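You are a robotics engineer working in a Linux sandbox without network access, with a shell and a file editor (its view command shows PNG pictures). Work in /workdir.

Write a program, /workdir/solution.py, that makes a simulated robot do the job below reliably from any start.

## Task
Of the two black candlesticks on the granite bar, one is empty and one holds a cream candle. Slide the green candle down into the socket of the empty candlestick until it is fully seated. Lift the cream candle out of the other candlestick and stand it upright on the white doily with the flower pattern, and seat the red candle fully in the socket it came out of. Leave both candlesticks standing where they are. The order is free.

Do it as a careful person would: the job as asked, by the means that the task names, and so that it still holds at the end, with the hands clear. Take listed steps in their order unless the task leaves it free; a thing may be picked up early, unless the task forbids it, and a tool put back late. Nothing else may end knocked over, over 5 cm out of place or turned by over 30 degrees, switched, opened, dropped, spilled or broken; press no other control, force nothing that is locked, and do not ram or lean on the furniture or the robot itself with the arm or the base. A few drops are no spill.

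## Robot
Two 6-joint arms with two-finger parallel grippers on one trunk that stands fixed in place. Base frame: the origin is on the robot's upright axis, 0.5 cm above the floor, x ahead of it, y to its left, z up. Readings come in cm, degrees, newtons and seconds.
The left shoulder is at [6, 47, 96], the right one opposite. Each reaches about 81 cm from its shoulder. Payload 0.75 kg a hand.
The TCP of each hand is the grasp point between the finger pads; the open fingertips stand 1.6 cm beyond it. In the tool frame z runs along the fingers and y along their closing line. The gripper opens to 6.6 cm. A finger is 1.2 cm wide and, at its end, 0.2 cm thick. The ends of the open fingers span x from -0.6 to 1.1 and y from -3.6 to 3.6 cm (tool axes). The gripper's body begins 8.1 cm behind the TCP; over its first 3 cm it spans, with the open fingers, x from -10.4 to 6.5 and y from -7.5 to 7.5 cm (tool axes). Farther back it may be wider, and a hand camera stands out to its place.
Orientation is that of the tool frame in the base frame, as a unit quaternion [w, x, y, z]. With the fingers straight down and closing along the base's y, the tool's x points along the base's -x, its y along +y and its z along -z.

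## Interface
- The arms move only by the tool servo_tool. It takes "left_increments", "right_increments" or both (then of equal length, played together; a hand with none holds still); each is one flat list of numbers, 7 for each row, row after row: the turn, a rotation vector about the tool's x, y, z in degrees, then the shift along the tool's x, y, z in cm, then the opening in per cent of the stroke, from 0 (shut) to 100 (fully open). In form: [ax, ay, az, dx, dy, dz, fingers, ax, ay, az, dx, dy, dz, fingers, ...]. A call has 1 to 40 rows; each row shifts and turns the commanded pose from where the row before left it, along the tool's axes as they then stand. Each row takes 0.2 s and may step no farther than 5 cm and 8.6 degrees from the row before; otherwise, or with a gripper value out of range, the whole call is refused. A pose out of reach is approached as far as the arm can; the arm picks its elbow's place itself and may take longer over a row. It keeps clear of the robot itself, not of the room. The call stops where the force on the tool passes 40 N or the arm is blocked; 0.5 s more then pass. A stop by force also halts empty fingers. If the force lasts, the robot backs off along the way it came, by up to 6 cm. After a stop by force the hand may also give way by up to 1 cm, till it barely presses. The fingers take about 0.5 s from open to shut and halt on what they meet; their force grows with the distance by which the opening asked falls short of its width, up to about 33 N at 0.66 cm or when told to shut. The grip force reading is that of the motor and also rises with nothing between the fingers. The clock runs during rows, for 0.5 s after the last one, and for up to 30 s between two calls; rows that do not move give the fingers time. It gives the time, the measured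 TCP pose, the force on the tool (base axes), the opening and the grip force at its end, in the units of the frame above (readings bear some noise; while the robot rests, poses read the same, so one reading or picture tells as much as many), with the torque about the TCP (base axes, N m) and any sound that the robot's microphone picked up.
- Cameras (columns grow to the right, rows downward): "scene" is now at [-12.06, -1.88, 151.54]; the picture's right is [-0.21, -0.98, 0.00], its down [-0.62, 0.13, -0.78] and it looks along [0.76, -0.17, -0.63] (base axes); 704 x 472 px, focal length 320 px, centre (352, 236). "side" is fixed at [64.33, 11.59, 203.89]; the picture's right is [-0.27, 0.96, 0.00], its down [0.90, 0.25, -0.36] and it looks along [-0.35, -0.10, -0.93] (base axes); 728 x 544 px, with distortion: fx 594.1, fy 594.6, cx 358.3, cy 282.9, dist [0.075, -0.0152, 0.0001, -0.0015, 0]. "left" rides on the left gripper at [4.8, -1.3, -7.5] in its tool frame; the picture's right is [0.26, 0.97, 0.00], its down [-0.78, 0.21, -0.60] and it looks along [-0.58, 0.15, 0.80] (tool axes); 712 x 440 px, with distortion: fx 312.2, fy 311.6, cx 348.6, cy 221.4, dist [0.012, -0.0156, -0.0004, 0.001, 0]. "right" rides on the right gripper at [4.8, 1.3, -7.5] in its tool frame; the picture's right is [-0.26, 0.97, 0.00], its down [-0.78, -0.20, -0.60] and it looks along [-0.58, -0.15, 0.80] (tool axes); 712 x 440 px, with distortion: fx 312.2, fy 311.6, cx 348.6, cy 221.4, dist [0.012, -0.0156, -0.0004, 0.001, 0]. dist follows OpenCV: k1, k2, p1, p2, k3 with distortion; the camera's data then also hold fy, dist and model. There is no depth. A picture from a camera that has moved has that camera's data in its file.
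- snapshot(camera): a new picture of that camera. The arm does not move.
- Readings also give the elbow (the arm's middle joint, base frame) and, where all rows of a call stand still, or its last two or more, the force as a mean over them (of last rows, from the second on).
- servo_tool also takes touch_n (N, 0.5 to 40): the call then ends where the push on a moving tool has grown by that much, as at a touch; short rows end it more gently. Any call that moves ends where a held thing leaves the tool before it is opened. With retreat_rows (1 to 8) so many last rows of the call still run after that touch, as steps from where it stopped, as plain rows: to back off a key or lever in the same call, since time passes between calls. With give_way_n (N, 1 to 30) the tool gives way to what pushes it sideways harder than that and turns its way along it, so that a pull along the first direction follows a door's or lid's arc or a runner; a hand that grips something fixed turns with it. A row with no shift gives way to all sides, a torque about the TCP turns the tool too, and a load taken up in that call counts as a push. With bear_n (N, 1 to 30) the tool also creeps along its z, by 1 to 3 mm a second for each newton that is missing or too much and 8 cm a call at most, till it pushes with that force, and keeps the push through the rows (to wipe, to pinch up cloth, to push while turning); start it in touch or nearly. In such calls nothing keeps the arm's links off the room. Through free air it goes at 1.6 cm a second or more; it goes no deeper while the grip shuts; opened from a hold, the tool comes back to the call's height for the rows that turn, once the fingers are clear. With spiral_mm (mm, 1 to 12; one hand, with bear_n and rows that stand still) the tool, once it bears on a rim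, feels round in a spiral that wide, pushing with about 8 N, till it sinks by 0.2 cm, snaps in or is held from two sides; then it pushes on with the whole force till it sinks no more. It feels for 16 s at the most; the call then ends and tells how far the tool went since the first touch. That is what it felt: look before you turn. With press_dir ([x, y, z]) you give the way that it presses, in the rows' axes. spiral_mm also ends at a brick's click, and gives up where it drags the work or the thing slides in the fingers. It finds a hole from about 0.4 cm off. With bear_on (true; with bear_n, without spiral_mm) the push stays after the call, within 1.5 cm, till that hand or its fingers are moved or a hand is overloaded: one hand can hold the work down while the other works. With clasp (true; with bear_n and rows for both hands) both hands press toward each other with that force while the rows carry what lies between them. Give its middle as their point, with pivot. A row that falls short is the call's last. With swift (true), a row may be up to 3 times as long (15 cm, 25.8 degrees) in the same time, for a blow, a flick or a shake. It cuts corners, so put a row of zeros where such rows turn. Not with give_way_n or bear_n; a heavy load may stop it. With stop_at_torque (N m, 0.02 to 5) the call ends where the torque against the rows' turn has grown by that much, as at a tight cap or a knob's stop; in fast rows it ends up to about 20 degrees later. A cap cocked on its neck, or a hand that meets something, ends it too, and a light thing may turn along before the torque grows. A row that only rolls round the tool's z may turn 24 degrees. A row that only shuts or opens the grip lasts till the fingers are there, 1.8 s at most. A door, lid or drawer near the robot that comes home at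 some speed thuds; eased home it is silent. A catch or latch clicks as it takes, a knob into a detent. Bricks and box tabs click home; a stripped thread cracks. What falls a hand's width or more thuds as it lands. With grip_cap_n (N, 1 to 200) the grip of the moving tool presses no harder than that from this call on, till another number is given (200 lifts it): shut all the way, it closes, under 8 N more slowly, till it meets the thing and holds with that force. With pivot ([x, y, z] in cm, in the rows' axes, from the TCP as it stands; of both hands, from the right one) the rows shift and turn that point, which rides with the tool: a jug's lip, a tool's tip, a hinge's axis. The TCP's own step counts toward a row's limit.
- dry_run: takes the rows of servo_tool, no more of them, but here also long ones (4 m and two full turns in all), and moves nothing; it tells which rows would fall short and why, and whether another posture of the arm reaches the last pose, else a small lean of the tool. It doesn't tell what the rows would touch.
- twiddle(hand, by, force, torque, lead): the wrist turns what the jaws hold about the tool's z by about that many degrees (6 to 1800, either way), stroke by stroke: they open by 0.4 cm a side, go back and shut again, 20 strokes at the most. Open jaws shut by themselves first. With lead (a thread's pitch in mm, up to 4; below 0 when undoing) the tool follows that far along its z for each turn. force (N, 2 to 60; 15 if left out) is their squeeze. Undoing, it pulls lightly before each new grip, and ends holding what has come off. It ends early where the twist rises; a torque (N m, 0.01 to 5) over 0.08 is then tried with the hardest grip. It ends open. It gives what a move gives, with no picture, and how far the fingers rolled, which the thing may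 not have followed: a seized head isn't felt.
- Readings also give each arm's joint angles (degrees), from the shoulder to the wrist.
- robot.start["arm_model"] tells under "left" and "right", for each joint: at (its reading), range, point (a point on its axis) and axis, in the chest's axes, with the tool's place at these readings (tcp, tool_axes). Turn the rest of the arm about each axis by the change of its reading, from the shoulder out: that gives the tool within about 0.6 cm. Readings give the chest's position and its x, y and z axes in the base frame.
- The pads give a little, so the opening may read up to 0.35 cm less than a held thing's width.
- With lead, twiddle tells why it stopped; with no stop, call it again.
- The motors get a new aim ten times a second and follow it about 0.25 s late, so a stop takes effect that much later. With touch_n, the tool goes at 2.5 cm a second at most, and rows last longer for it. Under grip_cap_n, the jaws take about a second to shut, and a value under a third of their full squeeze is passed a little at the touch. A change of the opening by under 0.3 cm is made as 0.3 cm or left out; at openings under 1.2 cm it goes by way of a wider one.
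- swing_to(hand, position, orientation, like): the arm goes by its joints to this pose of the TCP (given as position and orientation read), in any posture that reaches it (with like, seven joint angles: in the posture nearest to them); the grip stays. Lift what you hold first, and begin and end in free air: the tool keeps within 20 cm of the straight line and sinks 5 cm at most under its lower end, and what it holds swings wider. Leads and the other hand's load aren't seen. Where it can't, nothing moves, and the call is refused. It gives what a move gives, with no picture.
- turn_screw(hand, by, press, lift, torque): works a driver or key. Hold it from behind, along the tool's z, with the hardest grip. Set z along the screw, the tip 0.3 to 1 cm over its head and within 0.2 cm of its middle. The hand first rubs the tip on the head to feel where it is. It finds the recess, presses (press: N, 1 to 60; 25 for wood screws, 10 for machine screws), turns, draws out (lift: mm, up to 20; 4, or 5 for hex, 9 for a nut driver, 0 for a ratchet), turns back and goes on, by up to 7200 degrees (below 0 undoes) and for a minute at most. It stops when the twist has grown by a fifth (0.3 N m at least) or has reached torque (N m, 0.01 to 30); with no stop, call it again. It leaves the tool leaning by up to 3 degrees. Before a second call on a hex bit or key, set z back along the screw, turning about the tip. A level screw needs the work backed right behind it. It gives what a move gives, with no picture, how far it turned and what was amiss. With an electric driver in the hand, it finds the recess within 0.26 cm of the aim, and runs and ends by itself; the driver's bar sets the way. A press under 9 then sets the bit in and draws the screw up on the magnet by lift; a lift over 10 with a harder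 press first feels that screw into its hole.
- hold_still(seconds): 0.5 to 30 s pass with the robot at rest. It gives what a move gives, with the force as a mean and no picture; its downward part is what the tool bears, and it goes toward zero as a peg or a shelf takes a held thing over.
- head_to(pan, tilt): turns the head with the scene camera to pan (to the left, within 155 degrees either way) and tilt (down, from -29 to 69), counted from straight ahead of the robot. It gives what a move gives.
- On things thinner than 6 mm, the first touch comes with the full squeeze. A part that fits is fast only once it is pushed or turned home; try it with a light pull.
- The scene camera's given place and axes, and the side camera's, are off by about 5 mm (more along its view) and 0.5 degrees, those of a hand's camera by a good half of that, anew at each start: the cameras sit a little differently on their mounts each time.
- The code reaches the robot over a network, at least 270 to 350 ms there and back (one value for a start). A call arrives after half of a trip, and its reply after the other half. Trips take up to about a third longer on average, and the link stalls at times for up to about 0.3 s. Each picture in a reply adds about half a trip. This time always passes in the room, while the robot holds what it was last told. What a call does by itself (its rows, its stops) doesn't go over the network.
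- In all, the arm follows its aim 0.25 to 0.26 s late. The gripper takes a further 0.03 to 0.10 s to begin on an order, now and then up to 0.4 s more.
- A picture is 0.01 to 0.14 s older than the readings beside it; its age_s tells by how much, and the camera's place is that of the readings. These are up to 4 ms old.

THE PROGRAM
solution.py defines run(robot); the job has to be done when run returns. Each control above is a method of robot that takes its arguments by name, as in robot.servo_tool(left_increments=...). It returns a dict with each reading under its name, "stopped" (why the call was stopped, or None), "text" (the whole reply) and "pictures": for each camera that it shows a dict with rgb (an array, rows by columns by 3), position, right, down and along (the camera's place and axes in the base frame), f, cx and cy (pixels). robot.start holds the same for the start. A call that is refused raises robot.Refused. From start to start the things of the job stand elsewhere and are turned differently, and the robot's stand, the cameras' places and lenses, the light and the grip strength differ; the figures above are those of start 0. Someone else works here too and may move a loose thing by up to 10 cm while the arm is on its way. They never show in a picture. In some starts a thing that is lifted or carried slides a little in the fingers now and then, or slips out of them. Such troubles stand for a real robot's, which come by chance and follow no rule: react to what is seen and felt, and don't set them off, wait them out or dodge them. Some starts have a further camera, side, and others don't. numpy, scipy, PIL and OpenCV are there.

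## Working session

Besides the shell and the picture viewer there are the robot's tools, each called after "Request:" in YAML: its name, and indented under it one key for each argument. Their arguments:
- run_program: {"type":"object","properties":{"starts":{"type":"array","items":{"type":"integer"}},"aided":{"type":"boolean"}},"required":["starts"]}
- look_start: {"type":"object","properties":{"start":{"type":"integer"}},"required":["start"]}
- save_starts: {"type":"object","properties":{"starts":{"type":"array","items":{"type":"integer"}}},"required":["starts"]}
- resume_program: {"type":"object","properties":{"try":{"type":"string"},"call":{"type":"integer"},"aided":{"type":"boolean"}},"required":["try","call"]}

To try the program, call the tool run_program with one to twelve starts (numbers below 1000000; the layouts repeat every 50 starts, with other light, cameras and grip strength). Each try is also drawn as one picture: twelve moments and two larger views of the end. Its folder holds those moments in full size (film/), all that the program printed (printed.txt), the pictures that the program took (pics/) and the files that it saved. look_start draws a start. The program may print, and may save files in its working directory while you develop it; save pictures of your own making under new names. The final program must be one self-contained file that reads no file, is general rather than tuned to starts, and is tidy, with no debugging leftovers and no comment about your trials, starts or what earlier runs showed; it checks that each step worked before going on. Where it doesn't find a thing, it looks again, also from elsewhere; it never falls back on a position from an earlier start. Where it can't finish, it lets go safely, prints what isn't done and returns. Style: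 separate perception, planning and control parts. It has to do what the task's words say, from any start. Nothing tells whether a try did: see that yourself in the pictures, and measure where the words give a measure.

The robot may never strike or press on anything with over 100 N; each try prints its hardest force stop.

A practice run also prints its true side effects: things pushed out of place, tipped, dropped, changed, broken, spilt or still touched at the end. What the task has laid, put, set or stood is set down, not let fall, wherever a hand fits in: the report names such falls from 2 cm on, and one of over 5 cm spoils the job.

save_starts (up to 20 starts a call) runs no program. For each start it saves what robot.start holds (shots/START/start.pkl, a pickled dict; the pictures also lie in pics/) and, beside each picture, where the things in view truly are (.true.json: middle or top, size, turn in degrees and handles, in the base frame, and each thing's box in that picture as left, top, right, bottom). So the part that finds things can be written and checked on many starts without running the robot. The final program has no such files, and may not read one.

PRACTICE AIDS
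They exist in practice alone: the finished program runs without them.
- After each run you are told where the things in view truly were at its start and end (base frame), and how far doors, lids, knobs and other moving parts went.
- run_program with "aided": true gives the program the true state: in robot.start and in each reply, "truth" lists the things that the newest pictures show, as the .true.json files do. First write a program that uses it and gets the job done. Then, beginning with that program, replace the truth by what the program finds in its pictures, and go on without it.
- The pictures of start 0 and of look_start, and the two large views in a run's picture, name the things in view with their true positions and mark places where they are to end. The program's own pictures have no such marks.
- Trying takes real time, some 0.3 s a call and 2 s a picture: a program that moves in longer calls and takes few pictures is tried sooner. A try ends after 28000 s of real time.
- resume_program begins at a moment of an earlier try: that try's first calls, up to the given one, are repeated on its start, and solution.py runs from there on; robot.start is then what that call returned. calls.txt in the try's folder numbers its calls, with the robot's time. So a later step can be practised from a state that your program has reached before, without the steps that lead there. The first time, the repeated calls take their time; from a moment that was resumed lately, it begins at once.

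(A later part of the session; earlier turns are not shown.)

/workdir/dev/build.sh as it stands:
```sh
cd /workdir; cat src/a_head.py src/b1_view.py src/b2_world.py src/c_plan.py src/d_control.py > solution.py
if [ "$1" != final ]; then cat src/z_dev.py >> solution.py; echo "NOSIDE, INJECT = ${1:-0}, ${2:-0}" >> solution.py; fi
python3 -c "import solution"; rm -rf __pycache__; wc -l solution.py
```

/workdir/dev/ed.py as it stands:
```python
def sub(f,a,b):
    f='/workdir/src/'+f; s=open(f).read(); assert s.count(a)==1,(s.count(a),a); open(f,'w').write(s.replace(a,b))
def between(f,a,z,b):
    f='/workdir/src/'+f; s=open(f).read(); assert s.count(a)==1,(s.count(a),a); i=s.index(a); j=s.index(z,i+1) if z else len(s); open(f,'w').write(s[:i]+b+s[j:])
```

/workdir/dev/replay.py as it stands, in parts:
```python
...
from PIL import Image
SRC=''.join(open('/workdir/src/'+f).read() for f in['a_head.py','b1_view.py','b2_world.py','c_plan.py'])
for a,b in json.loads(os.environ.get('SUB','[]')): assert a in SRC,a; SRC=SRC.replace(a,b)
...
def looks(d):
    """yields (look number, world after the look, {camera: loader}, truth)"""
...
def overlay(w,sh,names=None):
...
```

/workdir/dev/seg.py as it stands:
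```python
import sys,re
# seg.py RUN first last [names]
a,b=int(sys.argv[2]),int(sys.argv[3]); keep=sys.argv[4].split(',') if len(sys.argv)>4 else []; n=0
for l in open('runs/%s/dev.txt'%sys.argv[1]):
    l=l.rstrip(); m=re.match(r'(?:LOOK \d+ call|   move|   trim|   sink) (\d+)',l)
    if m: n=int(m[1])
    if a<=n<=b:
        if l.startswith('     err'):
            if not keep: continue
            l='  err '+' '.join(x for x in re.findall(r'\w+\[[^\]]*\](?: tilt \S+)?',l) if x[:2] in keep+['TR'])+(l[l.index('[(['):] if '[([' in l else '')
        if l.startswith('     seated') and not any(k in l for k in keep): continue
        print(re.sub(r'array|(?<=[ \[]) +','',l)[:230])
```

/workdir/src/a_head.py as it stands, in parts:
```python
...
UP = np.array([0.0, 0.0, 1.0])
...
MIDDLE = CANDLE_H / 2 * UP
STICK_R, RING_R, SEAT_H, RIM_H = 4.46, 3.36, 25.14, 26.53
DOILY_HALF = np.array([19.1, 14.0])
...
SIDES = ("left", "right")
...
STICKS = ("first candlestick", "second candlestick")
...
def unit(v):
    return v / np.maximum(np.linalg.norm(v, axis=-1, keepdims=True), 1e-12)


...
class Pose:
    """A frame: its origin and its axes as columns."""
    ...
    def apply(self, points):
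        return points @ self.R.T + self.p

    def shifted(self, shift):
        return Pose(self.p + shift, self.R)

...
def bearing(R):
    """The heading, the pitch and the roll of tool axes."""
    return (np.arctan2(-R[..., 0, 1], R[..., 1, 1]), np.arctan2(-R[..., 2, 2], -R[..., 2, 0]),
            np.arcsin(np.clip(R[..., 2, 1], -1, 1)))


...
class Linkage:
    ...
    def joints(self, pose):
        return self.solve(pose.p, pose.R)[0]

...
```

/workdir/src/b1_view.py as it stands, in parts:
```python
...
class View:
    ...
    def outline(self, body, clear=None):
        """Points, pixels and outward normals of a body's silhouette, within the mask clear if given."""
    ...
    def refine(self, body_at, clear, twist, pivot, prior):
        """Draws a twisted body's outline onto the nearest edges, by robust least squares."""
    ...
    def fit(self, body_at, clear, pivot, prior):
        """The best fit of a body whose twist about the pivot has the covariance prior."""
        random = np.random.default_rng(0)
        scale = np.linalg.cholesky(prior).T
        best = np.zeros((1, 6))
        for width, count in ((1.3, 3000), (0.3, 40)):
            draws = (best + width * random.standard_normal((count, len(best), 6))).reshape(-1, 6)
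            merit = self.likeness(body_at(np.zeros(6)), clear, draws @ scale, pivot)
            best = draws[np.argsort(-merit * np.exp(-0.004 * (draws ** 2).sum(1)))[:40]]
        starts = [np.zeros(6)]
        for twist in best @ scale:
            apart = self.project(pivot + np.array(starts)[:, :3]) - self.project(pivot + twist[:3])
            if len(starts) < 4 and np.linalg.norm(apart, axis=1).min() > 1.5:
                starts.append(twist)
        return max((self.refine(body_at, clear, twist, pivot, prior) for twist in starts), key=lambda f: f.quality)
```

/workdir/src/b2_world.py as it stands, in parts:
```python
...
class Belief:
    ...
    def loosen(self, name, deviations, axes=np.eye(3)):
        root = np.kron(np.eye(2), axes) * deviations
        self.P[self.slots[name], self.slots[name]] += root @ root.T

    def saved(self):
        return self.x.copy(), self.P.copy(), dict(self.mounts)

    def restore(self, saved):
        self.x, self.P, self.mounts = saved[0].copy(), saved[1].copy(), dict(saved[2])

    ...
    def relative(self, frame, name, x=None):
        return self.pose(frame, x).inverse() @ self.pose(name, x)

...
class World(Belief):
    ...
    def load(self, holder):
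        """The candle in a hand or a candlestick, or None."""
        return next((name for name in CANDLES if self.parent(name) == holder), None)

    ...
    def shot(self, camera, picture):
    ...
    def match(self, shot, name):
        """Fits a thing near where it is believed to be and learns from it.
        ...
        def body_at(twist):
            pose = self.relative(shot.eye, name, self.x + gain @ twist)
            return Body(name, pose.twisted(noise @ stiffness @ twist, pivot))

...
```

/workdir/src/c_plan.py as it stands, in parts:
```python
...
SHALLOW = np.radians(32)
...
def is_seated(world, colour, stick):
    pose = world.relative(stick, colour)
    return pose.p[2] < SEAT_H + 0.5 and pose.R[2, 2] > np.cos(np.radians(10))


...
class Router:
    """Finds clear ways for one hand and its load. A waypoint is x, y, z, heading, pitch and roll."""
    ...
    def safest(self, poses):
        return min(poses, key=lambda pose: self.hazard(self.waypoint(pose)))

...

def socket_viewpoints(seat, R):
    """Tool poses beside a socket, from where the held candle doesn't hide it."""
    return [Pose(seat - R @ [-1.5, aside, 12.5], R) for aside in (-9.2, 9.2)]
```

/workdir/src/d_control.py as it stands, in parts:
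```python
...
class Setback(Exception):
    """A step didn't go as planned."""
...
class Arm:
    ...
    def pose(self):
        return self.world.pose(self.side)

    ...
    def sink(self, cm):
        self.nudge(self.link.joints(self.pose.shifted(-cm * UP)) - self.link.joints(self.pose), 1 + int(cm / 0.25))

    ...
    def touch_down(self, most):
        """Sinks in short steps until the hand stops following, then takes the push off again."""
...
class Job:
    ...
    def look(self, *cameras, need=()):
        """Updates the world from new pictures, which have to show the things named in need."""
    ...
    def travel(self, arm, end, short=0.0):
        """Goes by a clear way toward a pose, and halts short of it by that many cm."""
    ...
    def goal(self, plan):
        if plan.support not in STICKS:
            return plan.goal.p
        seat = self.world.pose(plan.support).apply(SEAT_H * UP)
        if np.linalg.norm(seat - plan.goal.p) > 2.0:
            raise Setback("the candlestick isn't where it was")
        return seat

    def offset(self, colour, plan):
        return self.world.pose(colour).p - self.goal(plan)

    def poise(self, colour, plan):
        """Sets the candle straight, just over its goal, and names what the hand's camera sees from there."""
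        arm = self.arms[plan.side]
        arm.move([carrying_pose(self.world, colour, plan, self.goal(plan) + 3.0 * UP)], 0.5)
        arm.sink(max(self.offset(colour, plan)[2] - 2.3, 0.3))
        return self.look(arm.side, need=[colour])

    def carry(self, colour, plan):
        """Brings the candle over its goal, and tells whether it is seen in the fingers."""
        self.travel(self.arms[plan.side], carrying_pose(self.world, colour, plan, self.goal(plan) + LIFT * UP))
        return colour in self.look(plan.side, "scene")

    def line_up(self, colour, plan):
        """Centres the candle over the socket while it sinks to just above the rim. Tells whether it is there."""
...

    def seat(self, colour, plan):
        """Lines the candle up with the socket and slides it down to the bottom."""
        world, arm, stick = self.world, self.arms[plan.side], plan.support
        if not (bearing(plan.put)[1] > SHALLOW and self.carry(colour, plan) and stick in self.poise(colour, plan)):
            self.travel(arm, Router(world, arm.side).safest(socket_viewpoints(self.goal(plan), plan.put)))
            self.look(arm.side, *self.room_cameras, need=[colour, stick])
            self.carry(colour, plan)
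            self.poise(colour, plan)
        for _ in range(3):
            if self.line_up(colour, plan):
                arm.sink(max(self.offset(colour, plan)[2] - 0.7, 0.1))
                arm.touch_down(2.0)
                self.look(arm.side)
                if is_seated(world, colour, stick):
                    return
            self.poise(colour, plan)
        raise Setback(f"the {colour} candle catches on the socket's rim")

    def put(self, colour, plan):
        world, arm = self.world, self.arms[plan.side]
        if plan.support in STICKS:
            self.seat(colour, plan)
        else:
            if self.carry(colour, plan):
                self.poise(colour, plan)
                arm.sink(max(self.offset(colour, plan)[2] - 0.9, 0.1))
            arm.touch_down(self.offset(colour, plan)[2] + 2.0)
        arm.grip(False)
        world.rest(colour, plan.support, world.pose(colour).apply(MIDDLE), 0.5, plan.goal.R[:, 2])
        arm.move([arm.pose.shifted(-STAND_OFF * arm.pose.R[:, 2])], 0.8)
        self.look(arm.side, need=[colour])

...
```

```bash
cat /tmp/bash_jobs.1000/aad6d2017ac7/stdout /tmp/bash_jobs.1000/aad6d2017ac7/stderr | cut -c1-150 | head -60
```

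```text
 0 fi 0.3 se 0.3 cr 0.4 gr 0.2 re XXX do 0.6 [-27.   1.] yaw 1 z -0.10 2s
100 fi 0.5 se 0.7 cr 0.7 gr 0.7 re XXX do 1.2 [-28.   1.] yaw 1 z 0.13 1s
117 fi 2.3 se 2.6 cr 2.3 gr 1.8 re 1.6 do 2.2 [-28.   3.] yaw 1 z -2.41 1s
119 fi 1.6 se 1.3 cr 1.3 gr 1.4 re 1.6 do 2.6 [-26.   2.] yaw 1 z -0.33 1s
138 fi 0.7 se 0.8 cr 0.8 gr 0.7 re XXX do 1.3 [-27.   2.] yaw 0 z 0.29 2s
150 fi 1.6 se 1.4 cr 1.4 gr 1.6 re XXX do 1.7 [-26.  -0.] yaw 3 z 0.80 1s
151 fi 0.5 se 0.4 cr XXX gr 0.5 re 0.7 do 0.8 [-27.   1.] yaw 1 z -0.04 1s
166 fi 2.6 se 2.2 cr 2.2 gr 2.5 re 2.6 do 2.4 [-27.   3.] yaw 0 z -0.99 2s
188 fi 0.7 se 0.7 cr 0.7 gr 0.7 re XXX do 0.9 [-27.  -0.] yaw 2 z -0.45 2s
200 fi 0.3 se 0.4 cr 0.4 gr 0.3 re 2.7 do 1.2 [-28.   2.] yaw 1 z 0.06 2s
203 fi 0.4 se 0.4 cr 0.4 gr XXX re 0.5 do 0.4 [-26.   1.] yaw 2 z 0.29 2s
351 fi 1.5 se 1.8 cr XXX gr 1.7 re 1.5 do 2.0 [-26.  -0.] yaw 3 z -0.30 2s
401 fi 1.1 se 1.6 cr XXX gr XXX re 1.3 do 2.0 [-28.   1.] yaw 1 z 0.39 2s
4001 fi 0.4 se 0.4 cr XXX gr 0.5 re 0.5 do 1.1 [-26.   1.] yaw 1 z -0.15 2s
7301 fi 0.4 se 0.4 cr XXX gr 0.3 re 0.2 do 0.3 [-26.   1.] yaw 1 z -0.31 2s
/tmp/a.txt 149 median [  0.7   0.7   0.6   0.7   0.8   1.1 -27.    2.    1.    0.1   2. ] max [  2.6   2.6   2.3   2.5   2.7   2.6 -25.    4.    3.   
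173 fi 1.7 se 1.5 cr 1.5 gr 1.6 re 1.8 do 2.5 [-28.   1.] yaw 3 z -0.28 5s
/tmp/b.txt 160 median [  0.4   0.4   0.4   0.4   0.5   0.6 -26.    2.    1.    0.    4. ] max [  1.7   1.5   1.5   1.7   1.8   2.5 -24.    4.    3.   
```

```bash
cd /workdir && bash dev/build.sh 1
```

```text
1603 solution.py
```

Request:
run_program:
  starts: [7301,401,101,152]
  aided: true

```text
start 7301: the program ran to its end; ended at 190 s after 103 calls; force stops 0; side effects: none; picture: runs/031_start7301/film.png
truly, at the start (base frame, cm): votive candle middle [49.5, 58.1, 90.6], turned 124.0 degrees; candlestick socket top [51.3, 75.1, 113.0], turned 4.0 degrees; votive candle middle [44.5, 48.4, 115.8], turned -39.0 degrees; lace doily middle [71.2, 42.2, 87.9], its own corners [[46.7, 41.8, 87.9], [78.0, 20.0, 88.0], [94.7, 42.3, 87.9], [63.4, 64.1, 87.9]], 100% lying open; votive candle middle [56.8, 39.7, 90.7], turned -39.0 degrees; candlestick socket top [44.5, 48.4, 113.0], turned -39.0 degrees; calendar magnet middle [44.5, -37.3, 119.1], turned -129.0 degrees; souvenir magnet middle [44.0, -37.8, 128.5], turned -129.0 degrees; candlestick middle [44.5, 48.4, 101.2], turned -39.0 degrees; round magnet middle [50.5, -29.5, 119.2], turned -129.0 degrees; round magnet middle [50.0, -30.2, 125.2], turned -129.0 degrees; wooden lid middle [46.9, -63.4, 97.8], turned -39.0 degrees; palm magnet middle [50.8, -29.5, 133.6], turned -129.0 degrees; round magnet middle [53.9, -25.3, 124.3], turned -129.0 degrees; salt crock middle [46.9, -63.4, 92.6], turned -39.0 degrees; village magnet middle [45.6, -35.9, 144.6], turned -129.0 degrees
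truly, at the end (base frame, cm): votive candle middle [51.3, 75.0, 115.8], turned -161.0 degrees; candlestick socket top [51.3, 75.1, 113.0], turned 4.0 degrees; votive candle middle [72.8, 37.6, 90.7], turned -13.0 degrees; lace doily middle [71.2, 42.2, 87.9], its own corners [[46.7, 41.8, 87.9], [78.0, 20.0, 88.0], [94.7, 42.3, 87.9], [63.4, 64.1, 87.9]], 100% lying open; votive candle middle [44.5, 48.3, 115.8], turned -98.0 degrees; candlestick socket top [44.5, 48.4, 113.0], turned -39.0 degrees; calendar magnet middle [44.5, -37.3, 119.1], turned -129.0 degrees; souvenir magnet middle [44.0, -37.8, 128.5], turned -129.0 degrees; round magnet middle [50.5, -29.5, 119.2], turned -129.0 degrees; round magnet middle [50.0, -30.2, 125.2], turned -129.0 degrees; wooden lid middle [46.9, -63.4, 97.8], turned -39.0 degrees; palm magnet middle [50.8, -29.5, 133.6], turned -129.0 degrees; round magnet middle [53.9, -25.3, 124.3], turned -129.0 degrees; salt crock middle [46.9, -63.4, 92.6], turned -39.0 degrees; candlestick middle [44.5, 48.4, 101.2], turned -39.0 degrees; village magnet middle [45.6, -35.9, 144.6], turned -129.0 degrees
[103] Done: the green and red candles are seated and the cream one stands on the doily.
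[103] end t=189 cpu=23

start 401: the program ran to its end; ended at 195 s after 101 calls; force stops 0; side effects: none; picture: runs/031_start401/film.png
truly, at the start (base frame, cm): votive candle middle [49.5, 58.1, 90.6], turned 124.0 degrees; candlestick socket top [51.3, 75.1, 113.0], turned 4.0 degrees; votive candle middle [44.5, 48.4, 115.8], turned -39.0 degrees; lace doily middle [71.2, 42.2, 87.9], its own corners [[46.7, 41.8, 87.9], [78.0, 20.0, 88.0], [94.7, 42.3, 87.9], [63.4, 64.1, 87.9]], 100% lying open; votive candle middle [56.8, 39.7, 90.6], turned -39.0 degrees; candlestick socket top [44.5, 48.4, 113.0], turned -39.0 degrees; calendar magnet middle [44.5, -37.3, 119.1], turned -129.0 degrees; candlestick middle [44.5, 48.4, 101.1], turned -39.0 degrees; round magnet middle [50.5, -29.5, 119.2], turned -129.0 degrees; round magnet middle [50.0, -30.2, 125.1], turned -129.0 degrees; wooden lid middle [46.9, -63.4, 97.8], turned -39.0 degrees; palm magnet middle [50.8, -29.5, 133.5], turned -129.0 degrees; round magnet middle [53.9, -25.3, 124.2], turned -129.0 degrees; salt crock middle [46.9, -63.4, 92.6], turned -39.0 degrees; candlestick middle [51.3, 75.1, 101.1], turned 4.0 degrees; flower magnet middle [58.6, -19.8, 117.9], turned -129.0 degrees
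truly, at the end (base frame, cm): votive candle middle [51.3, 75.0, 115.8], turned -170.0 degrees; candlestick socket top [51.3, 75.1, 113.0], turned 4.0 degrees; votive candle middle [74.2, 37.9, 90.6], turned -15.0 degrees; lace doily middle [71.2, 42.2, 87.9], its own corners [[46.7, 41.8, 87.9], [78.0, 20.0, 88.0], [94.7, 42.3, 87.9], [63.4, 64.1, 87.9]], 100% lying open; votive candle middle [44.4, 48.3, 115.8], turned -93.0 degrees; candlestick socket top [44.5, 48.4, 113.0], turned -39.0 degrees; calendar magnet middle [44.5, -37.3, 119.1], turned -129.0 degrees; round magnet middle [50.5, -29.5, 119.2], turned -129.0 degrees; round magnet middle [50.0, -30.2, 125.1], turned -129.0 degrees; wooden lid middle [46.9, -63.4, 97.8], turned -39.0 degrees; palm magnet middle [50.8, -29.5, 133.5], turned -129.0 degrees; round magnet middle [53.9, -25.3, 124.2], turned -129.0 degrees; salt crock middle [46.9, -63.4, 92.6], turned -39.0 degrees; candlestick middle [44.5, 48.4, 101.1], turned -39.0 degrees; flower magnet middle [58.6, -19.8, 117.9], turned -129.0 degrees; candlestick middle [51.3, 75.1, 101.1], turned 4.0 degrees
[101] Done: the green and red candles are seated and the cream one stands on the doily.
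[101] end t=194 cpu=25

start 101: the program ran to its end; ended at 268 s after 151 calls; force stops 0; side effects: none; picture: runs/031_start101/film.png
truly, at the start (base frame, cm): votive candle middle [56.0, -41.3, 88.9], turned 79.0 degrees; candlestick socket top [69.3, -30.6, 111.3], turned -41.0 degrees; votive candle middle [45.6, -44.7, 114.1], turned -84.0 degrees; lace doily middle [60.1, -67.9, 86.2], its own corners [[42.5, -50.9, 86.2], [49.2, -88.4, 86.3], [76.8, -84.4, 86.2], [70.1, -46.9, 86.2]], 100% lying open; votive candle middle [48.2, -59.5, 89.0], turned -84.0 degrees; candlestick socket top [45.6, -44.7, 111.3], turned -84.0 degrees; candlestick middle [45.6, -44.7, 99.5], turned -84.0 degrees
truly, at the end (base frame, cm): votive candle middle [69.3, -30.6, 114.1], turned 174.0 degrees; candlestick socket top [69.3, -30.6, 111.3], turned -41.0 degrees; votive candle middle [60.6, -68.6, 89.0], turned -77.0 degrees; lace doily middle [60.1, -67.9, 86.2], its own corners [[42.5, -50.9, 86.2], [49.2, -88.4, 86.3], [76.8, -84.4, 86.2], [70.1, -46.9, 86.2]], 100% lying open; votive candle middle [45.5, -44.5, 114.1], turned -90.0 degrees; candlestick socket top [45.6, -44.7, 111.3], turned -84.0 degrees; candlestick middle [45.6, -44.7, 99.5], turned -84.0 degrees; village magnet middle [29.8, -100.3, 130.9], turned -174.0 degrees; village magnet middle [31.2, -100.3, 121.7], turned -174.0 degrees; village magnet middle [23.2, -101.1, 126.5], turned -174.0 degrees; village magnet middle [31.9, -100.1, 137.5], turned -174.0 degrees; village magnet middle [22.2, -101.3, 133.6], turned -174.0 degrees; souvenir magnet middle [22.1, -101.3, 116.9], turned -174.0 degrees
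[87] Setback: the green candle catches on the socket's rim
[151] Done: the green and red candles are seated and the cream one stands on the doily.
[151] end t=267 cpu=32

start 152: the program ran to its end; ended at 175 s after 96 calls; force stops 0; side effects: none; picture: runs/031_start152/film.png
truly, at the start (base frame, cm): votive candle middle [42.9, 41.9, 90.2], turned 50.0 degrees; candlestick socket top [55.5, 51.6, 112.6], turned 109.0 degrees; votive candle middle [41.6, 26.4, 115.4], turned -41.0 degrees; lace doily middle [68.0, 19.2, 87.5], its own corners [[43.5, 19.7, 87.5], [73.9, -3.3, 87.6], [91.5, 18.3, 87.5], [61.1, 41.3, 87.5]], 100% lying open; votive candle middle [53.5, 17.3, 90.2], turned -41.0 degrees; candlestick socket top [41.6, 26.4, 112.6], turned -41.0 degrees; calendar magnet middle [38.1, -59.2, 118.7], turned -131.0 degrees; round magnet middle [44.4, -51.6, 118.8], turned -131.0 degrees; flower magnet middle [52.9, -42.3, 117.5], turned -131.0 degrees; candlestick middle [41.6, 26.4, 100.7], turned -41.0 degrees; round magnet middle [58.0, -36.2, 122.7], turned -131.0 degrees; candlestick middle [55.5, 51.6, 100.7], turned 109.0 degrees; freezer door middle [55.1, -44.3, 139.1], turned to 0.0 degrees (shut 0.0, open 110.0); souvenir magnet middle [62.7, -31.1, 118.2], turned -131.0 degrees; village magnet middle [63.4, -30.3, 127.8], turned -131.0 degrees; village magnet middle [62.7, -31.1, 134.9], turned -131.0 degrees
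truly, at the end (base frame, cm): votive candle middle [55.5, 51.6, 115.4], turned 86.0 degrees; candlestick socket top [55.5, 51.6, 112.6], turned 109.0 degrees; votive candle middle [66.8, 23.9, 90.2], turned -62.0 degrees; lace doily middle [68.0, 19.2, 87.5], its own corners [[43.5, 19.7, 87.5], [73.9, -3.3, 87.6], [91.5, 18.3, 87.5], [61.1, 41.4, 87.5]], 100% lying open; votive candle middle [41.5, 26.5, 115.4], turned -112.0 degrees; candlestick socket top [41.6, 26.4, 112.6], turned -41.0 degrees; calendar magnet middle [38.1, -59.2, 118.7], turned -131.0 degrees; round magnet middle [44.4, -51.6, 118.8], turned -131.0 degrees; flower magnet middle [52.9, -42.3, 117.5], turned -131.0 degrees; round magnet middle [58.0, -36.2, 122.7], turned -131.0 degrees; freezer door middle [55.1, -44.3, 139.1], turned to 0.0 degrees (shut 0.0, open 110.0); souvenir magnet middle [62.7, -31.1, 118.2], turned -131.0 degrees; candlestick middle [41.6, 26.4, 100.7], turned -41.0 degrees; candlestick middle [55.5, 51.6, 100.7], turned 109.0 degrees; village magnet middle [63.4, -30.3, 127.8], turned -131.0 degrees; village magnet middle [62.7, -31.1, 134.9], turned -131.0 degrees
truly, parts that move: freezer door turns from 0 (shut) to 110 (open) degrees: 0 at the start, 0 to 0 on the way, 0 at the end
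[96] Done: the green and red candles are seated and the cream one stands on the doily.
[96] end t=174 cpu=22
```

```bash
cd /workdir && python3 dev/seg.py 031_start101 46 100 fi,se,gr | cut -c1-190 | grep -v "^   route\|poised" | head -110
```

```text
 move 46 r 6 to [69.2 -29.8 119.7] off [-0.02 -0.29 0.02] +-+--+ F32
LOOK 14 call 48 t=96 gr/ri 0.52, se/sc 0.59, fi/sc 0.71, re/sc 0.78
 err fi[0.02 0.34 0.43] se[-0.19 0.55 0.45] gr[0.08 0.25 0.42] tilt 0/0 TRUE[-0.3 0. 4.05]
 held [0.23 -0.16 3.91] pitch 26.0 roll 0.4 [([-0.03, -0.29, 4.03])]
 move 49 r 1 to [69.2 -29.8 118.7] off [0.01 -0.11 0.03] +-+--+ F31
 sink 50 0.73 [([-0.01, 0.04, 2.38])] +-+--+ F30
LOOK 15 call 51 t=101 gr/ri 0.52, se/ri 0.34
 err fi[0.03 0.31 0.45] se[-0.17 0.53 0.47] gr[0.18 0.07 0.24] tilt 1/0 TRUE[-0.3 0.3 2.45]
 held [0.21 -0.15 3.92] pitch 25.2 roll 0.2 [([0. , -0.2 , 2.22])]
 trim 52 [-0. 0.2 -0. ] [([0.02, -0.01, 2.22])]
 sink 53 0.42 [([0.12, -0.08, 1.72])] +-+--+ F31
 trim 54 [-0.12 0.08 -0. ] [([-0.12, 0.06, 1.66])]
 trim 55 [0.12 -0.06 -0. ] [([-0.19, 0.16, 1.67])]
 trim 56 [0.19 -0.16 -0. ] [([-0.03, 0.07, 2.02])]
LOOK 16 call 57 t=109 gr/ri 0.55, se/ri 0.33
 err fi[0.04 0.31 0.45] se[-0.17 0.53 0.47] gr[0.09 0.05 0.26] tilt 0/1 TRUE[-0.3 0.5 2.25]
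 held [0.24 -0.2 3.92] pitch 25.7 roll 0.6 [([-0.04, 0.05, 2.03])]
 sink 58 1.33 [([0.11, -0.06, 1.33])] --+--+ F27
 sink 59 0.40 [([0.1 , -0.08, 1.34])] --+--+ F19
LOOK 17 call 61 t=115 se/ri 0.22, gr/ri 0.57
 err fi[0.04 0.31 0.45] se[-0.17 0.53 0.47] gr[0.12 -0.06 0.26] tilt 1/1 TRUE[-0.3 0.4 1.55]
 held [0.24 -0.19 3.93] pitch 25.1 roll 0.7 [([-0. , -0.16, 1.33])]
 move 62 r 1 to [69.3 -29.8 118.7] off [0.31 0.13 -0.45] ++--+- F29
 sink 63 0.30 [([0.19, 0.09, 2.86])] +-+--+ F28
LOOK 18 call 64 t=119 gr/ri 0.53, se/ri 0.67
 err fi[0.04 0.31 0.45] se[-0.17 0.53 0.48] gr[0.14 -0.04 0.29] tilt 0/1 TRUE[-0.1 0.7 3.05]
 held [0.25 -0.18 3.9 ] pitch 25.5 roll 0.7 [([0.23, 0.13, 2.86])]
 trim 65 [-0.23 -0.13 -0. ] [([0.06, 0.04, 2.56])]
 sink 66 0.76 [([-0.14, 0.07, 1.73])] +-+--+ F30
 trim 67 [0.14 -0.07 -0. ] [([-0.05, 0.2 , 1.85])]
 trim 68 [0.05 -0.2 -0. ] [([0. , -0.07, 1.83])]
LOOK 19 call 69 t=126 gr/ri 0.56, se/ri 0.26
 err fi[0.04 0.31 0.45] se[-0.17 0.53 0.48] gr[0.11 -0.02 0.24] tilt 0/0 TRUE[-0.3 0.5 2.05]
 held [0.25 -0.21 3.92] pitch 25.6 roll 0.7 [([-0.02, -0.06, 1.81])]
 sink 70 1.11 [([-0.16, -0.1 , 1.31])] --+--+ F27
 sink 71 0.40 [([-0.23, -0.16, 1.34])] --+--+ F26
LOOK 20 call 73 t=131 se/ri 0.18, gr/ri 0.55
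 err fi[0.04 0.31 0.45] se[-0.17 0.53 0.48] gr[0.14 0.05 0.25] tilt 0/1 TRUE[-0.6 0.3 1.55]
 held [0.24 -0.18 3.93] pitch 24.8 roll 0.7 [([-0.3 , -0.18, 1.32])]
 move 74 r 1 to [69.3 -29.8 118.7] off [0.01 0.23 -0.14] -+-++- F26
 sink 75 0.56 [([-0.16, 0.17, 2.89])] --+--+ F30
LOOK 21 call 76 t=136 gr/ri 0.54, se/ri 0.62
 err fi[0.04 0.31 0.45] se[-0.16 0.53 0.48] gr[0.18 -0.02 0.34] tilt 0/1 TRUE[-0.5 0.7 3.05]
 held [0.25 -0.17 3.91] pitch 25.0 roll 0.8 [([-0.14, 0.16, 2.91])]
 trim 77 [0.14 -0.17 -0. ] [([-0.13, 0.13, 2.96])]
 trim 78 [0.13 -0.13 -0. ] [([-0.04, 0.05, 3.05])]
 sink 79 1.25 [([-0.05, -0.07, 1.8 ])] --+--+ F29
LOOK 22 call 80 t=142 gr/ri 0.62, se/ri 0.30
 err fi[0.04 0.31 0.45] se[-0.16 0.53 0.48] gr[0.12 0.05 0.31] tilt 1/2 TRUE[-0.4 0.4 1.95]
 held [0.24 -0.19 3.93] pitch 24.9 roll 0.6 [([-0.07, -0.07, 1.78])]
 sink 81 1.08 [([-0.09, -0.1 , 1.37])] --+--+ F27
 sink 82 0.40 [([-0.07, -0.1 , 1.38])] --+--+ F27
LOOK 23 call 84 t=147 se/ri 0.35, gr/ri 0.66
 err fi[0.03 0.32 0.45] se[-0.18 0.54 0.48] gr[0.11 0.21 0.21] tilt 2/3 TRUE[-0.5 0.4 1.55]
 held [0.23 -0.2 3.96] pitch 24.6 roll 0.5 [([-0.13, 0.11, 1.28])]
 move 85 r 1 to [69.3 -29.8 118.7] off [-0.11 0.12 -0.01] -+-++- F29
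 sink 86 0.69 [([-0.2 , 0.05, 2.81])] --+--+ F29
LOOK 24 call 87 t=152 gr/ri 0.54, se/ri 0.65
 err fi[0.03 0.31 0.44] se[-0.18 0.54 0.47] gr[0.13 0.4 0.23] tilt 1/1 TRUE[-0.5 0.3 3.05]
 held [0.21 -0.16 3.95] pitch 24.3 roll 0.1 [([-0.17, 0.14, 2.81])]
## Setback: the green candle catches on the socket's rim
PLAN green right cost 0.18 [12. 24.] [12. 26.] second candlestick [69.12 -30.06 111.77] axes [-0.01 0.01 1. ] [0. 0. 1.]
 route inset 7 risk 0.24
 move 88 r 6 to [55.6 -23.5 115.9] off [-0.03 -0.26 0.08] ++--++ F18
LOOK 25 call 90 t=159 se/ri 0.49, se/sc 0.60, gr/ri 0.51, fi/sc 0.72, re/sc 0.81
 err fi[-23.66 -13.78 0.43] se[-0.19 0.54 0.46] gr[0.12 0.18 0.3 ] tilt 1/1
 held [0.23 -0.16 3.94] pitch 25.2 roll -0.1 []
 route inset 7 risk 0.96
 move 91 r 6 to [69.2 -29.8 119.7] off [0. -0.07 0.38] +-+--+ F33
LOOK 26 call 93 t=166 gr/ri 0.54, se/sc 0.59, fi/sc 0.71, re/sc 0.78
 err fi[0.04 0.32 0.43] se[-0.18 0.54 0.46] gr[0.12 0.27 0.3 ] tilt 0/1 TRUE[-0.3 0.2 4.55]
 held [0.23 -0.16 3.93] pitch 25.3 roll 0.3 [([0.01, -0.06, 4.39])]
 move 94 r 1 to [69.3 -29.8 118.7] off [-0.08 0.16 0.12] +-+--+ F27
 sink 95 0.82 [([-0.2 , 0.15, 2.28])] +-+--+ F30
LOOK 27 call 96 t=171 gr/ri 0.50, se/ri 0.67
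 err fi[0.04 0.32 0.43] se[-0.18 0.54 0.46] gr[0.08 0.4 0.28] tilt 1/0 TRUE[-0.5 0.4 2.45]
 held [0.24 -0.15 3.94] pitch 25.0 roll 0.6 [([-0.25, 0.29, 2.27])]
 trim 97 [0.25 -0.29 -0. ] [([-0.2 , 0.28, 2.75])]
 trim 98 [0.2 -0.28 -0. ] [([0.09, -0.25, 2.96])]
 trim 99 [-0.09 0.25 -0. ] [([0.11, -0.08, 2.78])]
 trim 100 [-0.11 0.08 -0. ] [([0.07, -0.05, 2.74])]
```

```bash
cd /workdir && cat dev/ov.py && python3 dev/ov.py runs/031_start101 13,15,16,18,24,27 3; python3 dev/seg.py 031_start101 40 46 fi,se,gr | cut -c1-190 | grep -v "^   route\|poised"
```

```text
import sys,glob,cv2,os,numpy as np; sys.path.insert(0,'/workdir/dev'); from mont import mont
d=sys.argv[1]; idx=eval('np.r_[%s]'%sys.argv[2]); ims=[]
for i in idx:
    for f in sorted(glob.glob('%s/o%03d_*.jpg'%(d,i))):
        im=cv2.imread(f); cv2.putText(im,os.path.basename(f)[1:-4],(10,30),0,1,(0,255,0),2); ims.append(im)
c=int(sys.argv[3]) if len(sys.argv)>3 else 3
cv2.imwrite('/workdir/dev/m.png',mont(ims,c,1440//c,890//c))
 move 40 r 1 to [56.1 -41.1 92.6] off [0.07 0. -0. ] ----+- F11
 move 41 r 1 to [56.1 -41.1 94.6] off [-0.02 -0.05 -0.15] ----+- F10
LOOK 12 call 42 t=82 gr/ri 0.53, fi/ri 0.48
 err fi[0.06 0.36 0.46] se[-0.14 0.55 0.47] gr[-0.04 0.41 0.5 ] tilt 1/0
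 held [0.23 -0.16 3.9 ] pitch 25.8 roll 0.6 []
 route inset 7 risk 0.67
 move 43 r 6 to [55.6 -23.5 115.9] off [-0.41 -0.28 0.28] ---+-- F8
LOOK 13 call 45 t=89 se/ri 0.47, se/sc 0.59, gr/ri 0.54, fi/sc 0.70, re/sc 0.81
 err fi[-23.68 -13.76 0.42] se[-0.21 0.55 0.44] gr[0.06 0.14 0.42] tilt 0/0
 held [0.22 -0.17 3.91] pitch 26.2 roll -0.1 []
 route inset 7 risk 1.09
 move 46 r 6 to [69.2 -29.8 119.7] off [-0.02 -0.29 0.02] +-+--+ F32
```

View /workdir/dev/m.png

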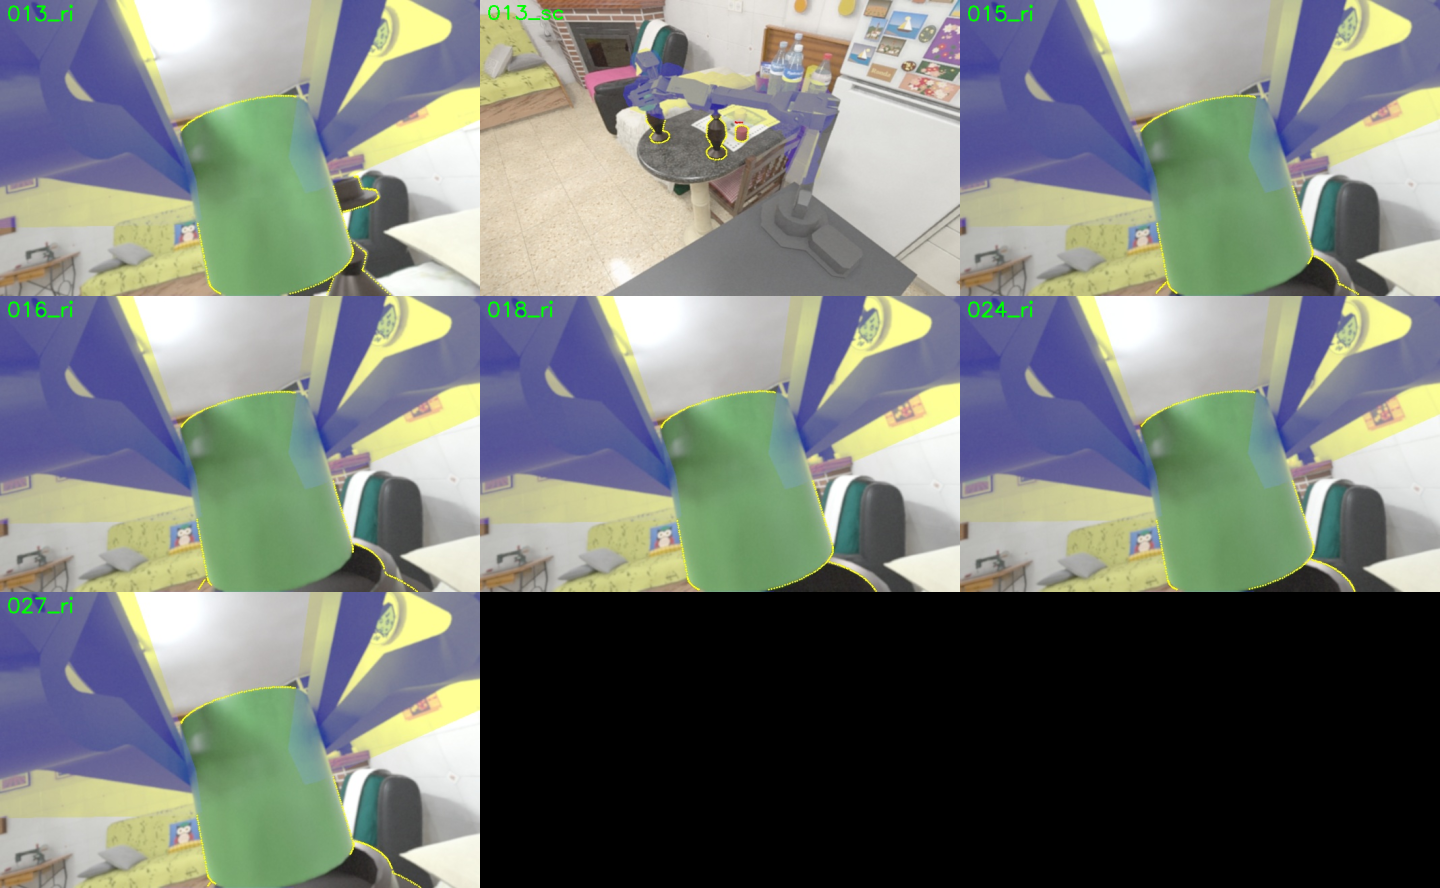

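```bash
cd /workdir && cat > dev/zoom.py <<'EOF'
import sys; sys.path.insert(0,'/workdir/dev')
from replay import *
want=eval('np.r_[%s]'%sys.argv[2]); ims=[]
for n,w,pics,truth in looks('runs/'+sys.argv[1]):
    if n in want:
        c=[c for c in pics if c in SIDES][0]; sh=w.shot(c,pics[c]()); im=overlay(w,sh)
        im=np.uint8(255*(im/255.)**.6)[330:,250:650]; im=cv2.resize(im,None,fx=3,fy=3,interpolation=cv2.INTER_CUBIC); cv2.putText(im,str(n),(5,25),0,1,(255,0,0),2); ims.append(im)
cv2.imwrite('dev/m.png',np.vstack(ims))
EOF
python3 dev/zoom.py 031_start101 15,16,27
```

```text
(no output)
```

View /workdir/dev/m.png

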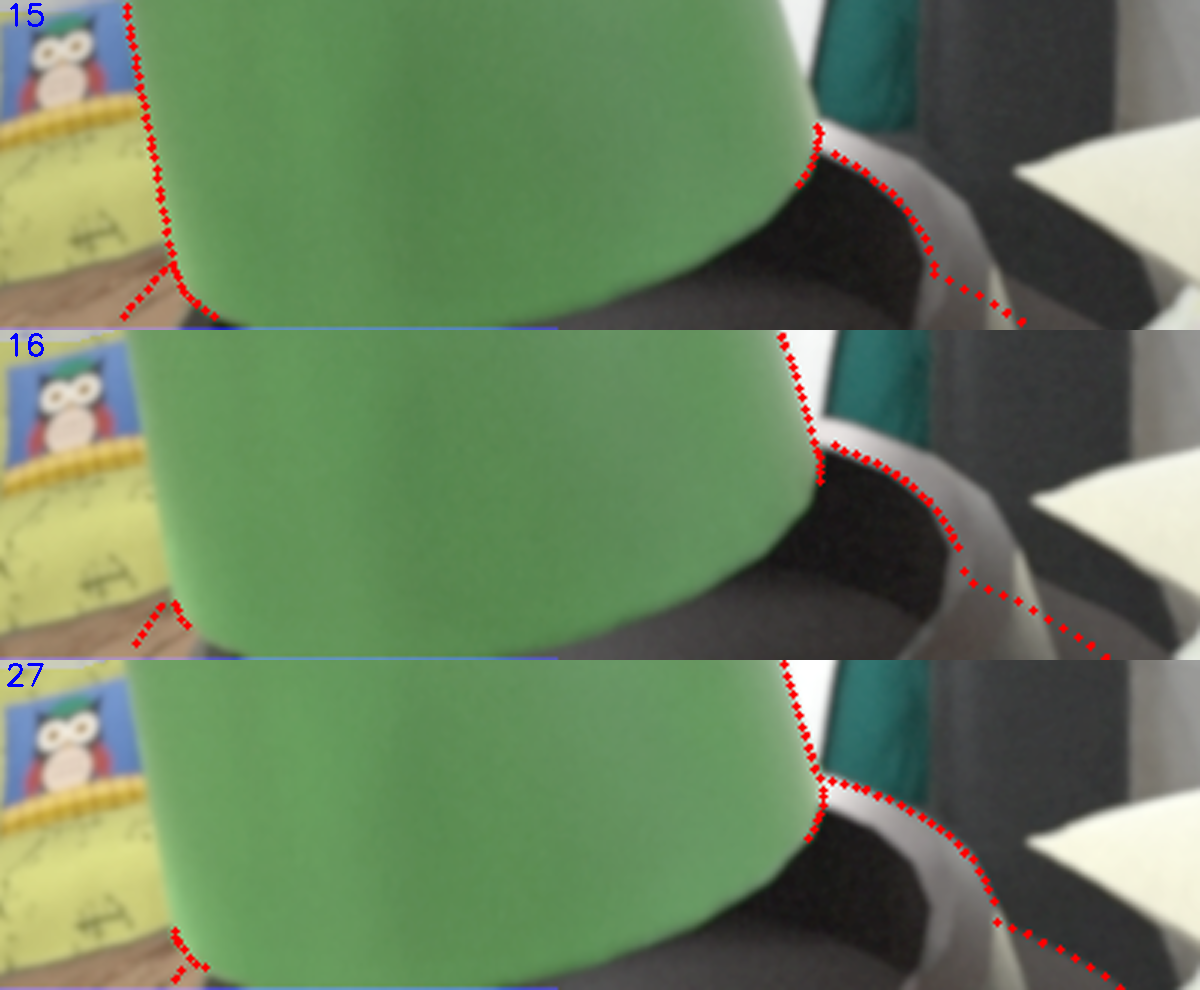

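```bash
cd /workdir && cat > dev/basin.py <<'EOF'
import sys; sys.path.insert(0,'/workdir/dev')
from replay import *
out=[]
for d in sorted(glob.glob('runs/0*_start*')):
    if not os.path.exists(d+'/log.pkl') or int(d[5:8])<14: continue
    try:
      for n,w,pics,truth in looks(d):
        if not truth or len(pics)!=1: continue
        side=list(pics)[0]; c=w.load(side) if side in SIDES else None
        S=[s for s in STICKS if c and s in w and np.linalg.norm(w.relative(s,c).p[:2])<1 and 1.5<w.relative(s,c).p[2]-SEAT_H<3.3]
        if not S or c=='cream': continue
        s=S[0]
        C=min((np.array(t['centre']) for t in truth if t['name']=='votive candle'),key=lambda p:np.linalg.norm(p-w.pose(c).p))
        K=min((np.array(t['top']) for t in truth if t['name']=='candlestick socket'),key=lambda p:np.linalg.norm(p-C),default=None)
        if K is None or np.linalg.norm((C-K)[:2])>2: continue
        err=lambda:(w.pose(c).apply(2.75*UP)-w.pose(s).apply(SEAT_H*UP)-(C-K))
        e0=err(); sh=w.shot(side,pics[side]()); keep=w.saved(); rnd=np.random.default_rng(n)
        for k in range(4):
            w.restore(keep); a=k*np.pi/2+rnd.uniform(0,1.5); shift=np.r_[0.35*np.cos(a),0.35*np.sin(a),0.1*rnd.standard_normal()]-e0*[1,1,0]
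            L=w.links[side]; w.x[w.slots[side]]+=L.joints(w.pose(side).shifted(shift))-L.joints(w.pose(side))
            w.loosen(side,np.radians([0.1,0.15,0.15,0.3,0.3,0.3])*.8)
            q=w.match(sh,s); out.append((int(d[5:8]),int(d.split('start')[1]),n,np.degrees(bearing(w.pose(side).R)[1]),np.linalg.norm(e0[:2]),q or 0,np.linalg.norm(err()[:2])))
    except AssertionError: print('skip',d)
o=np.array(out); np.save(sys.argv[1],o); seen=o[:,5]>=.32
print(len(o)//4,'looks; seen %.2f'%seen.mean(),'err when seen',np.percentile(o[seen,6],[50,90,97,100]),'n>0.3:',(o[seen,6]>.3).sum(),'n>0.4:',(o[seen,6]>.4).sum())
EOF
cp src/b1_view.py /tmp/b1_old.py; export OMP_NUM_THREADS=1 OPENBLAS_NUM_THREADS=1; (timeout 550 python3 dev/basin.py /tmp/old.npy > /tmp/old.txt 2>&1 &) ; sleep 5; cd dev; python3 - <<'EOF'
from ed import *
sub('a_head.py','STICK_R, RING_R, SEAT_H, RIM_H = 4.46, 3.36, 25.14, 26.53','STICK_R, RING_R, SOCKET_R, SEAT_H, RIM_H = 4.46, 3.36, 2.98, 25.14, 26.53')
sub('b1_view.py','''        return max((self.refine(body_at, clear, twist, pivot, prior) for twist in starts), key=lambda f: f.quality)
''','''        fit = max((self.refine(body_at, clear, twist, pivot, prior) for twist in starts), key=lambda f: f.quality)
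        return self.past_shiny_rim(fit, body_at, clear, pivot, prior)

    def past_shiny_rim(self, fit, body_at, clear, pivot, prior):
        """From close by, the inner edge of a socket's rim looks like the outline. Prefers a fit just outside of it."""
        body = body_at(fit.twist)
        points = self.outline(body, clear)[0] - body.foot - RIM_H * body.axis
        rim = points[abs(points @ body.axis) < 0.01]
        if len(rim) < 8 or np.linalg.norm(pivot) > 20:
            return fit
        outward = np.r_[(RING_R - SOCKET_R) * unit(rim.mean(0)), 0, 0, 0]
        outer = self.refine(body_at, clear, fit.twist + outward, pivot, prior)
        return outer if outer.quality > 0.85 * fit.quality else fit
''')
sub('c_plan.py','''def socket_viewpoints(seat, R):
    """Tool poses beside a socket, from where the held candle doesn't hide it."""
    return [Pose(seat - R @ [-1.5, aside, 12.5], R) for aside in (-9.2, 9.2)]''','''def socket_viewpoints(link, seat, R):
    """Tool poses on either side of a socket, from where the held candle doesn't hide it from the off-centre camera."""
    return [Pose(seat - R @ [-1.5, aside * link.inward, 12.5], R) for aside in (9.2, -13.5)]''')
sub('d_control.py','''            self.travel(arm, Router(world, arm.side).safest(socket_viewpoints(self.goal(plan), plan.put)))''','''            self.travel(arm, Router(world, arm.side).safest(socket_viewpoints(arm.link, self.goal(plan), plan.put)))''')
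EOF
cd ..; timeout 540 python3 dev/basin.py /tmp/new.npy; cat /tmp/old.txt
```

```text
136 looks; seen 0.91 err when seen [0.18 0.31 0.39 0.48] n>0.3: 56 n>0.4: 13
136 looks; seen 0.90 err when seen [0.18 0.31 0.37 0.48] n>0.3: 56 n>0.4: 11
```

```bash
cd /workdir && cat > dev/bcmp.py <<'EOF'
import numpy as np,sys
np.set_printoptions(precision=2,suppress=True,linewidth=200)
a,b=np.load(sys.argv[1]),np.load(sys.argv[2]); d=abs(a[:,6]-b[:,6])>.06
print(np.c_[a[d],b[d,5:]]); print('start101'); m=(a[:,1]==101); print(np.c_[a[m],b[m,5:]][:12])
EOF
python3 dev/bcmp.py /tmp/old.npy /tmp/new.npy
```

```text
[[ 14.    14.    16.    38.2    0.09   0.62   0.02   0.55   0.11]
 [ 15.    20.    30.    34.31   0.12   0.59   0.18   0.52   0.27]
 [ 16.    21.    40.    49.23   0.07   0.33   0.26   0.31   0.35]
 [ 16.    22.    39.    36.11   0.08   0.47   0.35   0.45   0.25]
 [ 16.    23.    29.    42.6    0.06   0.61   0.23   0.58   0.37]
 [ 16.    24.    37.    42.52   0.02   0.47   0.28   0.49   0.35]
 [ 16.    24.    46.    35.87   0.07   0.42   0.15   0.4    0.39]
 [ 16.    24.    46.    36.07   0.07   0.4    0.32   0.37   0.44]
 [ 17.    22.    31.    33.69   0.07   0.54   0.26   0.61   0.42]
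 [ 17.    25.    50.    37.48   0.15   0.49   0.32   0.47   0.25]
 [ 17.    25.    50.    37.94   0.15   0.52   0.25   0.47   0.17]
 [ 18.    32.    31.    34.11   0.19   0.56   0.31   0.6    0.45]
 [ 31.   101.    15.    26.38   0.58   0.16   0.35   0.68   0.2 ]
 [ 31.   101.    15.    26.03   0.58   0.4    0.39   0.54   0.14]
 [ 31.   101.    16.    25.35   0.54   0.39   0.4    0.46   0.17]
 [ 31.   101.    18.    25.22   0.65   0.15   0.35   0.65   0.29]
 [ 31.   101.    21.    24.51   0.65   0.15   0.35   0.69   0.11]
 [ 31.   101.    22.    23.84   0.55   0.21   0.35   0.51   0.28]
 [ 31.   101.    24.    24.     0.34   0.16   0.35   0.63   0.28]
 [ 31.   101.    27.    25.17   0.3    0.16   0.35   0.57   0.16]
 [ 31.   101.    27.    24.99   0.3    0.38   0.45   0.62   0.09]
 [ 31.   101.    27.    25.2    0.3    0.39   0.46   0.63   0.09]]
start101
[[ 31.   101.    15.    26.5    0.58   0.43   0.17   0.43   0.17]
 [ 31.   101.    15.    26.38   0.58   0.16   0.35   0.68   0.2 ]
 [ 31.   101.    15.    26.03   0.58   0.4    0.39   0.54   0.14]
 [ 31.   101.    15.    26.46   0.58   0.6    0.34   0.6    0.34]
 [ 31.   101.    16.    25.61   0.54   0.2    0.35   0.2    0.35]
 [ 31.   101.    16.    25.81   0.54   0.6    0.11   0.6    0.11]
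 [ 31.   101.    16.    25.35   0.54   0.39   0.4    0.46   0.17]
 [ 31.   101.    16.    25.92   0.54   0.58   0.34   0.6    0.34]
 [ 31.   101.    18.    25.22   0.65   0.15   0.35   0.65   0.29]
 [ 31.   101.    18.    25.22   0.65   0.14   0.35   0.14   0.35]
 [ 31.   101.    18.    25.14   0.65   0.71   0.42   0.71   0.42]
 [ 31.   101.    18.    25.38   0.65   0.69   0.35   0.69   0.35]]
```

```bash
cd /workdir/dev && python3 - <<'EOF'
from ed import *
sub('b1_view.py','''        """From close by, the inner edge of a socket's rim looks like the outline. Prefers a fit just outside of it."""''','''        """From close by, the inner edge of a socket's rim can pass for the outline. Tries a fit just outside of it."""''')
sub('b1_view.py','outer.quality > 0.85 * fit.quality','outer.quality > fit.quality + 0.08')
between('d_control.py','    def seat(self','    def put(self','''    def slide_in(self, colour, plan):
        """Slides the poised candle down to the socket's bottom, or poises it again. Tells whether it is seated."""
        arm = self.arms[plan.side]
        for _ in range(2):
            if self.line_up(colour, plan):
                arm.sink(max(self.offset(colour, plan)[2] - 0.7, 0.1))
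                arm.touch_down(2.0)
                self.look(arm.side)
                if is_seated(self.world, colour, plan.support):
                    return True
                print(f"Setback: the {colour} candle catches on the socket's rim")
            self.poise(colour, plan)
        return False

    def seat(self, colour, plan):
        """Seats the held candle. If the socket doesn't show under it, or is missed, it is viewed from the side."""
        arm, stick = self.arms[plan.side], plan.support
        in_view = bearing(plan.put)[1] > SHALLOW and self.carry(colour, plan) and stick in self.poise(colour, plan)
        if in_view and self.slide_in(colour, plan):
            return
        self.travel(arm, Router(self.world, arm.side).safest(socket_viewpoints(arm.link, self.goal(plan), plan.put)))
        self.look(arm.side, *self.room_cameras, need=[colour, stick])
        self.carry(colour, plan)
        self.poise(colour, plan)
        if not self.slide_in(colour, plan):
            raise Setback(f"the {colour} candle doesn't go into the socket")

''')
EOF
cd ..; export OMP_NUM_THREADS=1 OPENBLAS_NUM_THREADS=1; timeout 540 python3 dev/basin.py /tmp/new.npy; bash dev/build.sh 1; awk 'length>120' src/[a-d]*.py
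```

```text
136 looks; seen 0.91 err when seen [0.18 0.31 0.36 0.48] n>0.3: 54 n>0.4: 9
1624 solution.py
```

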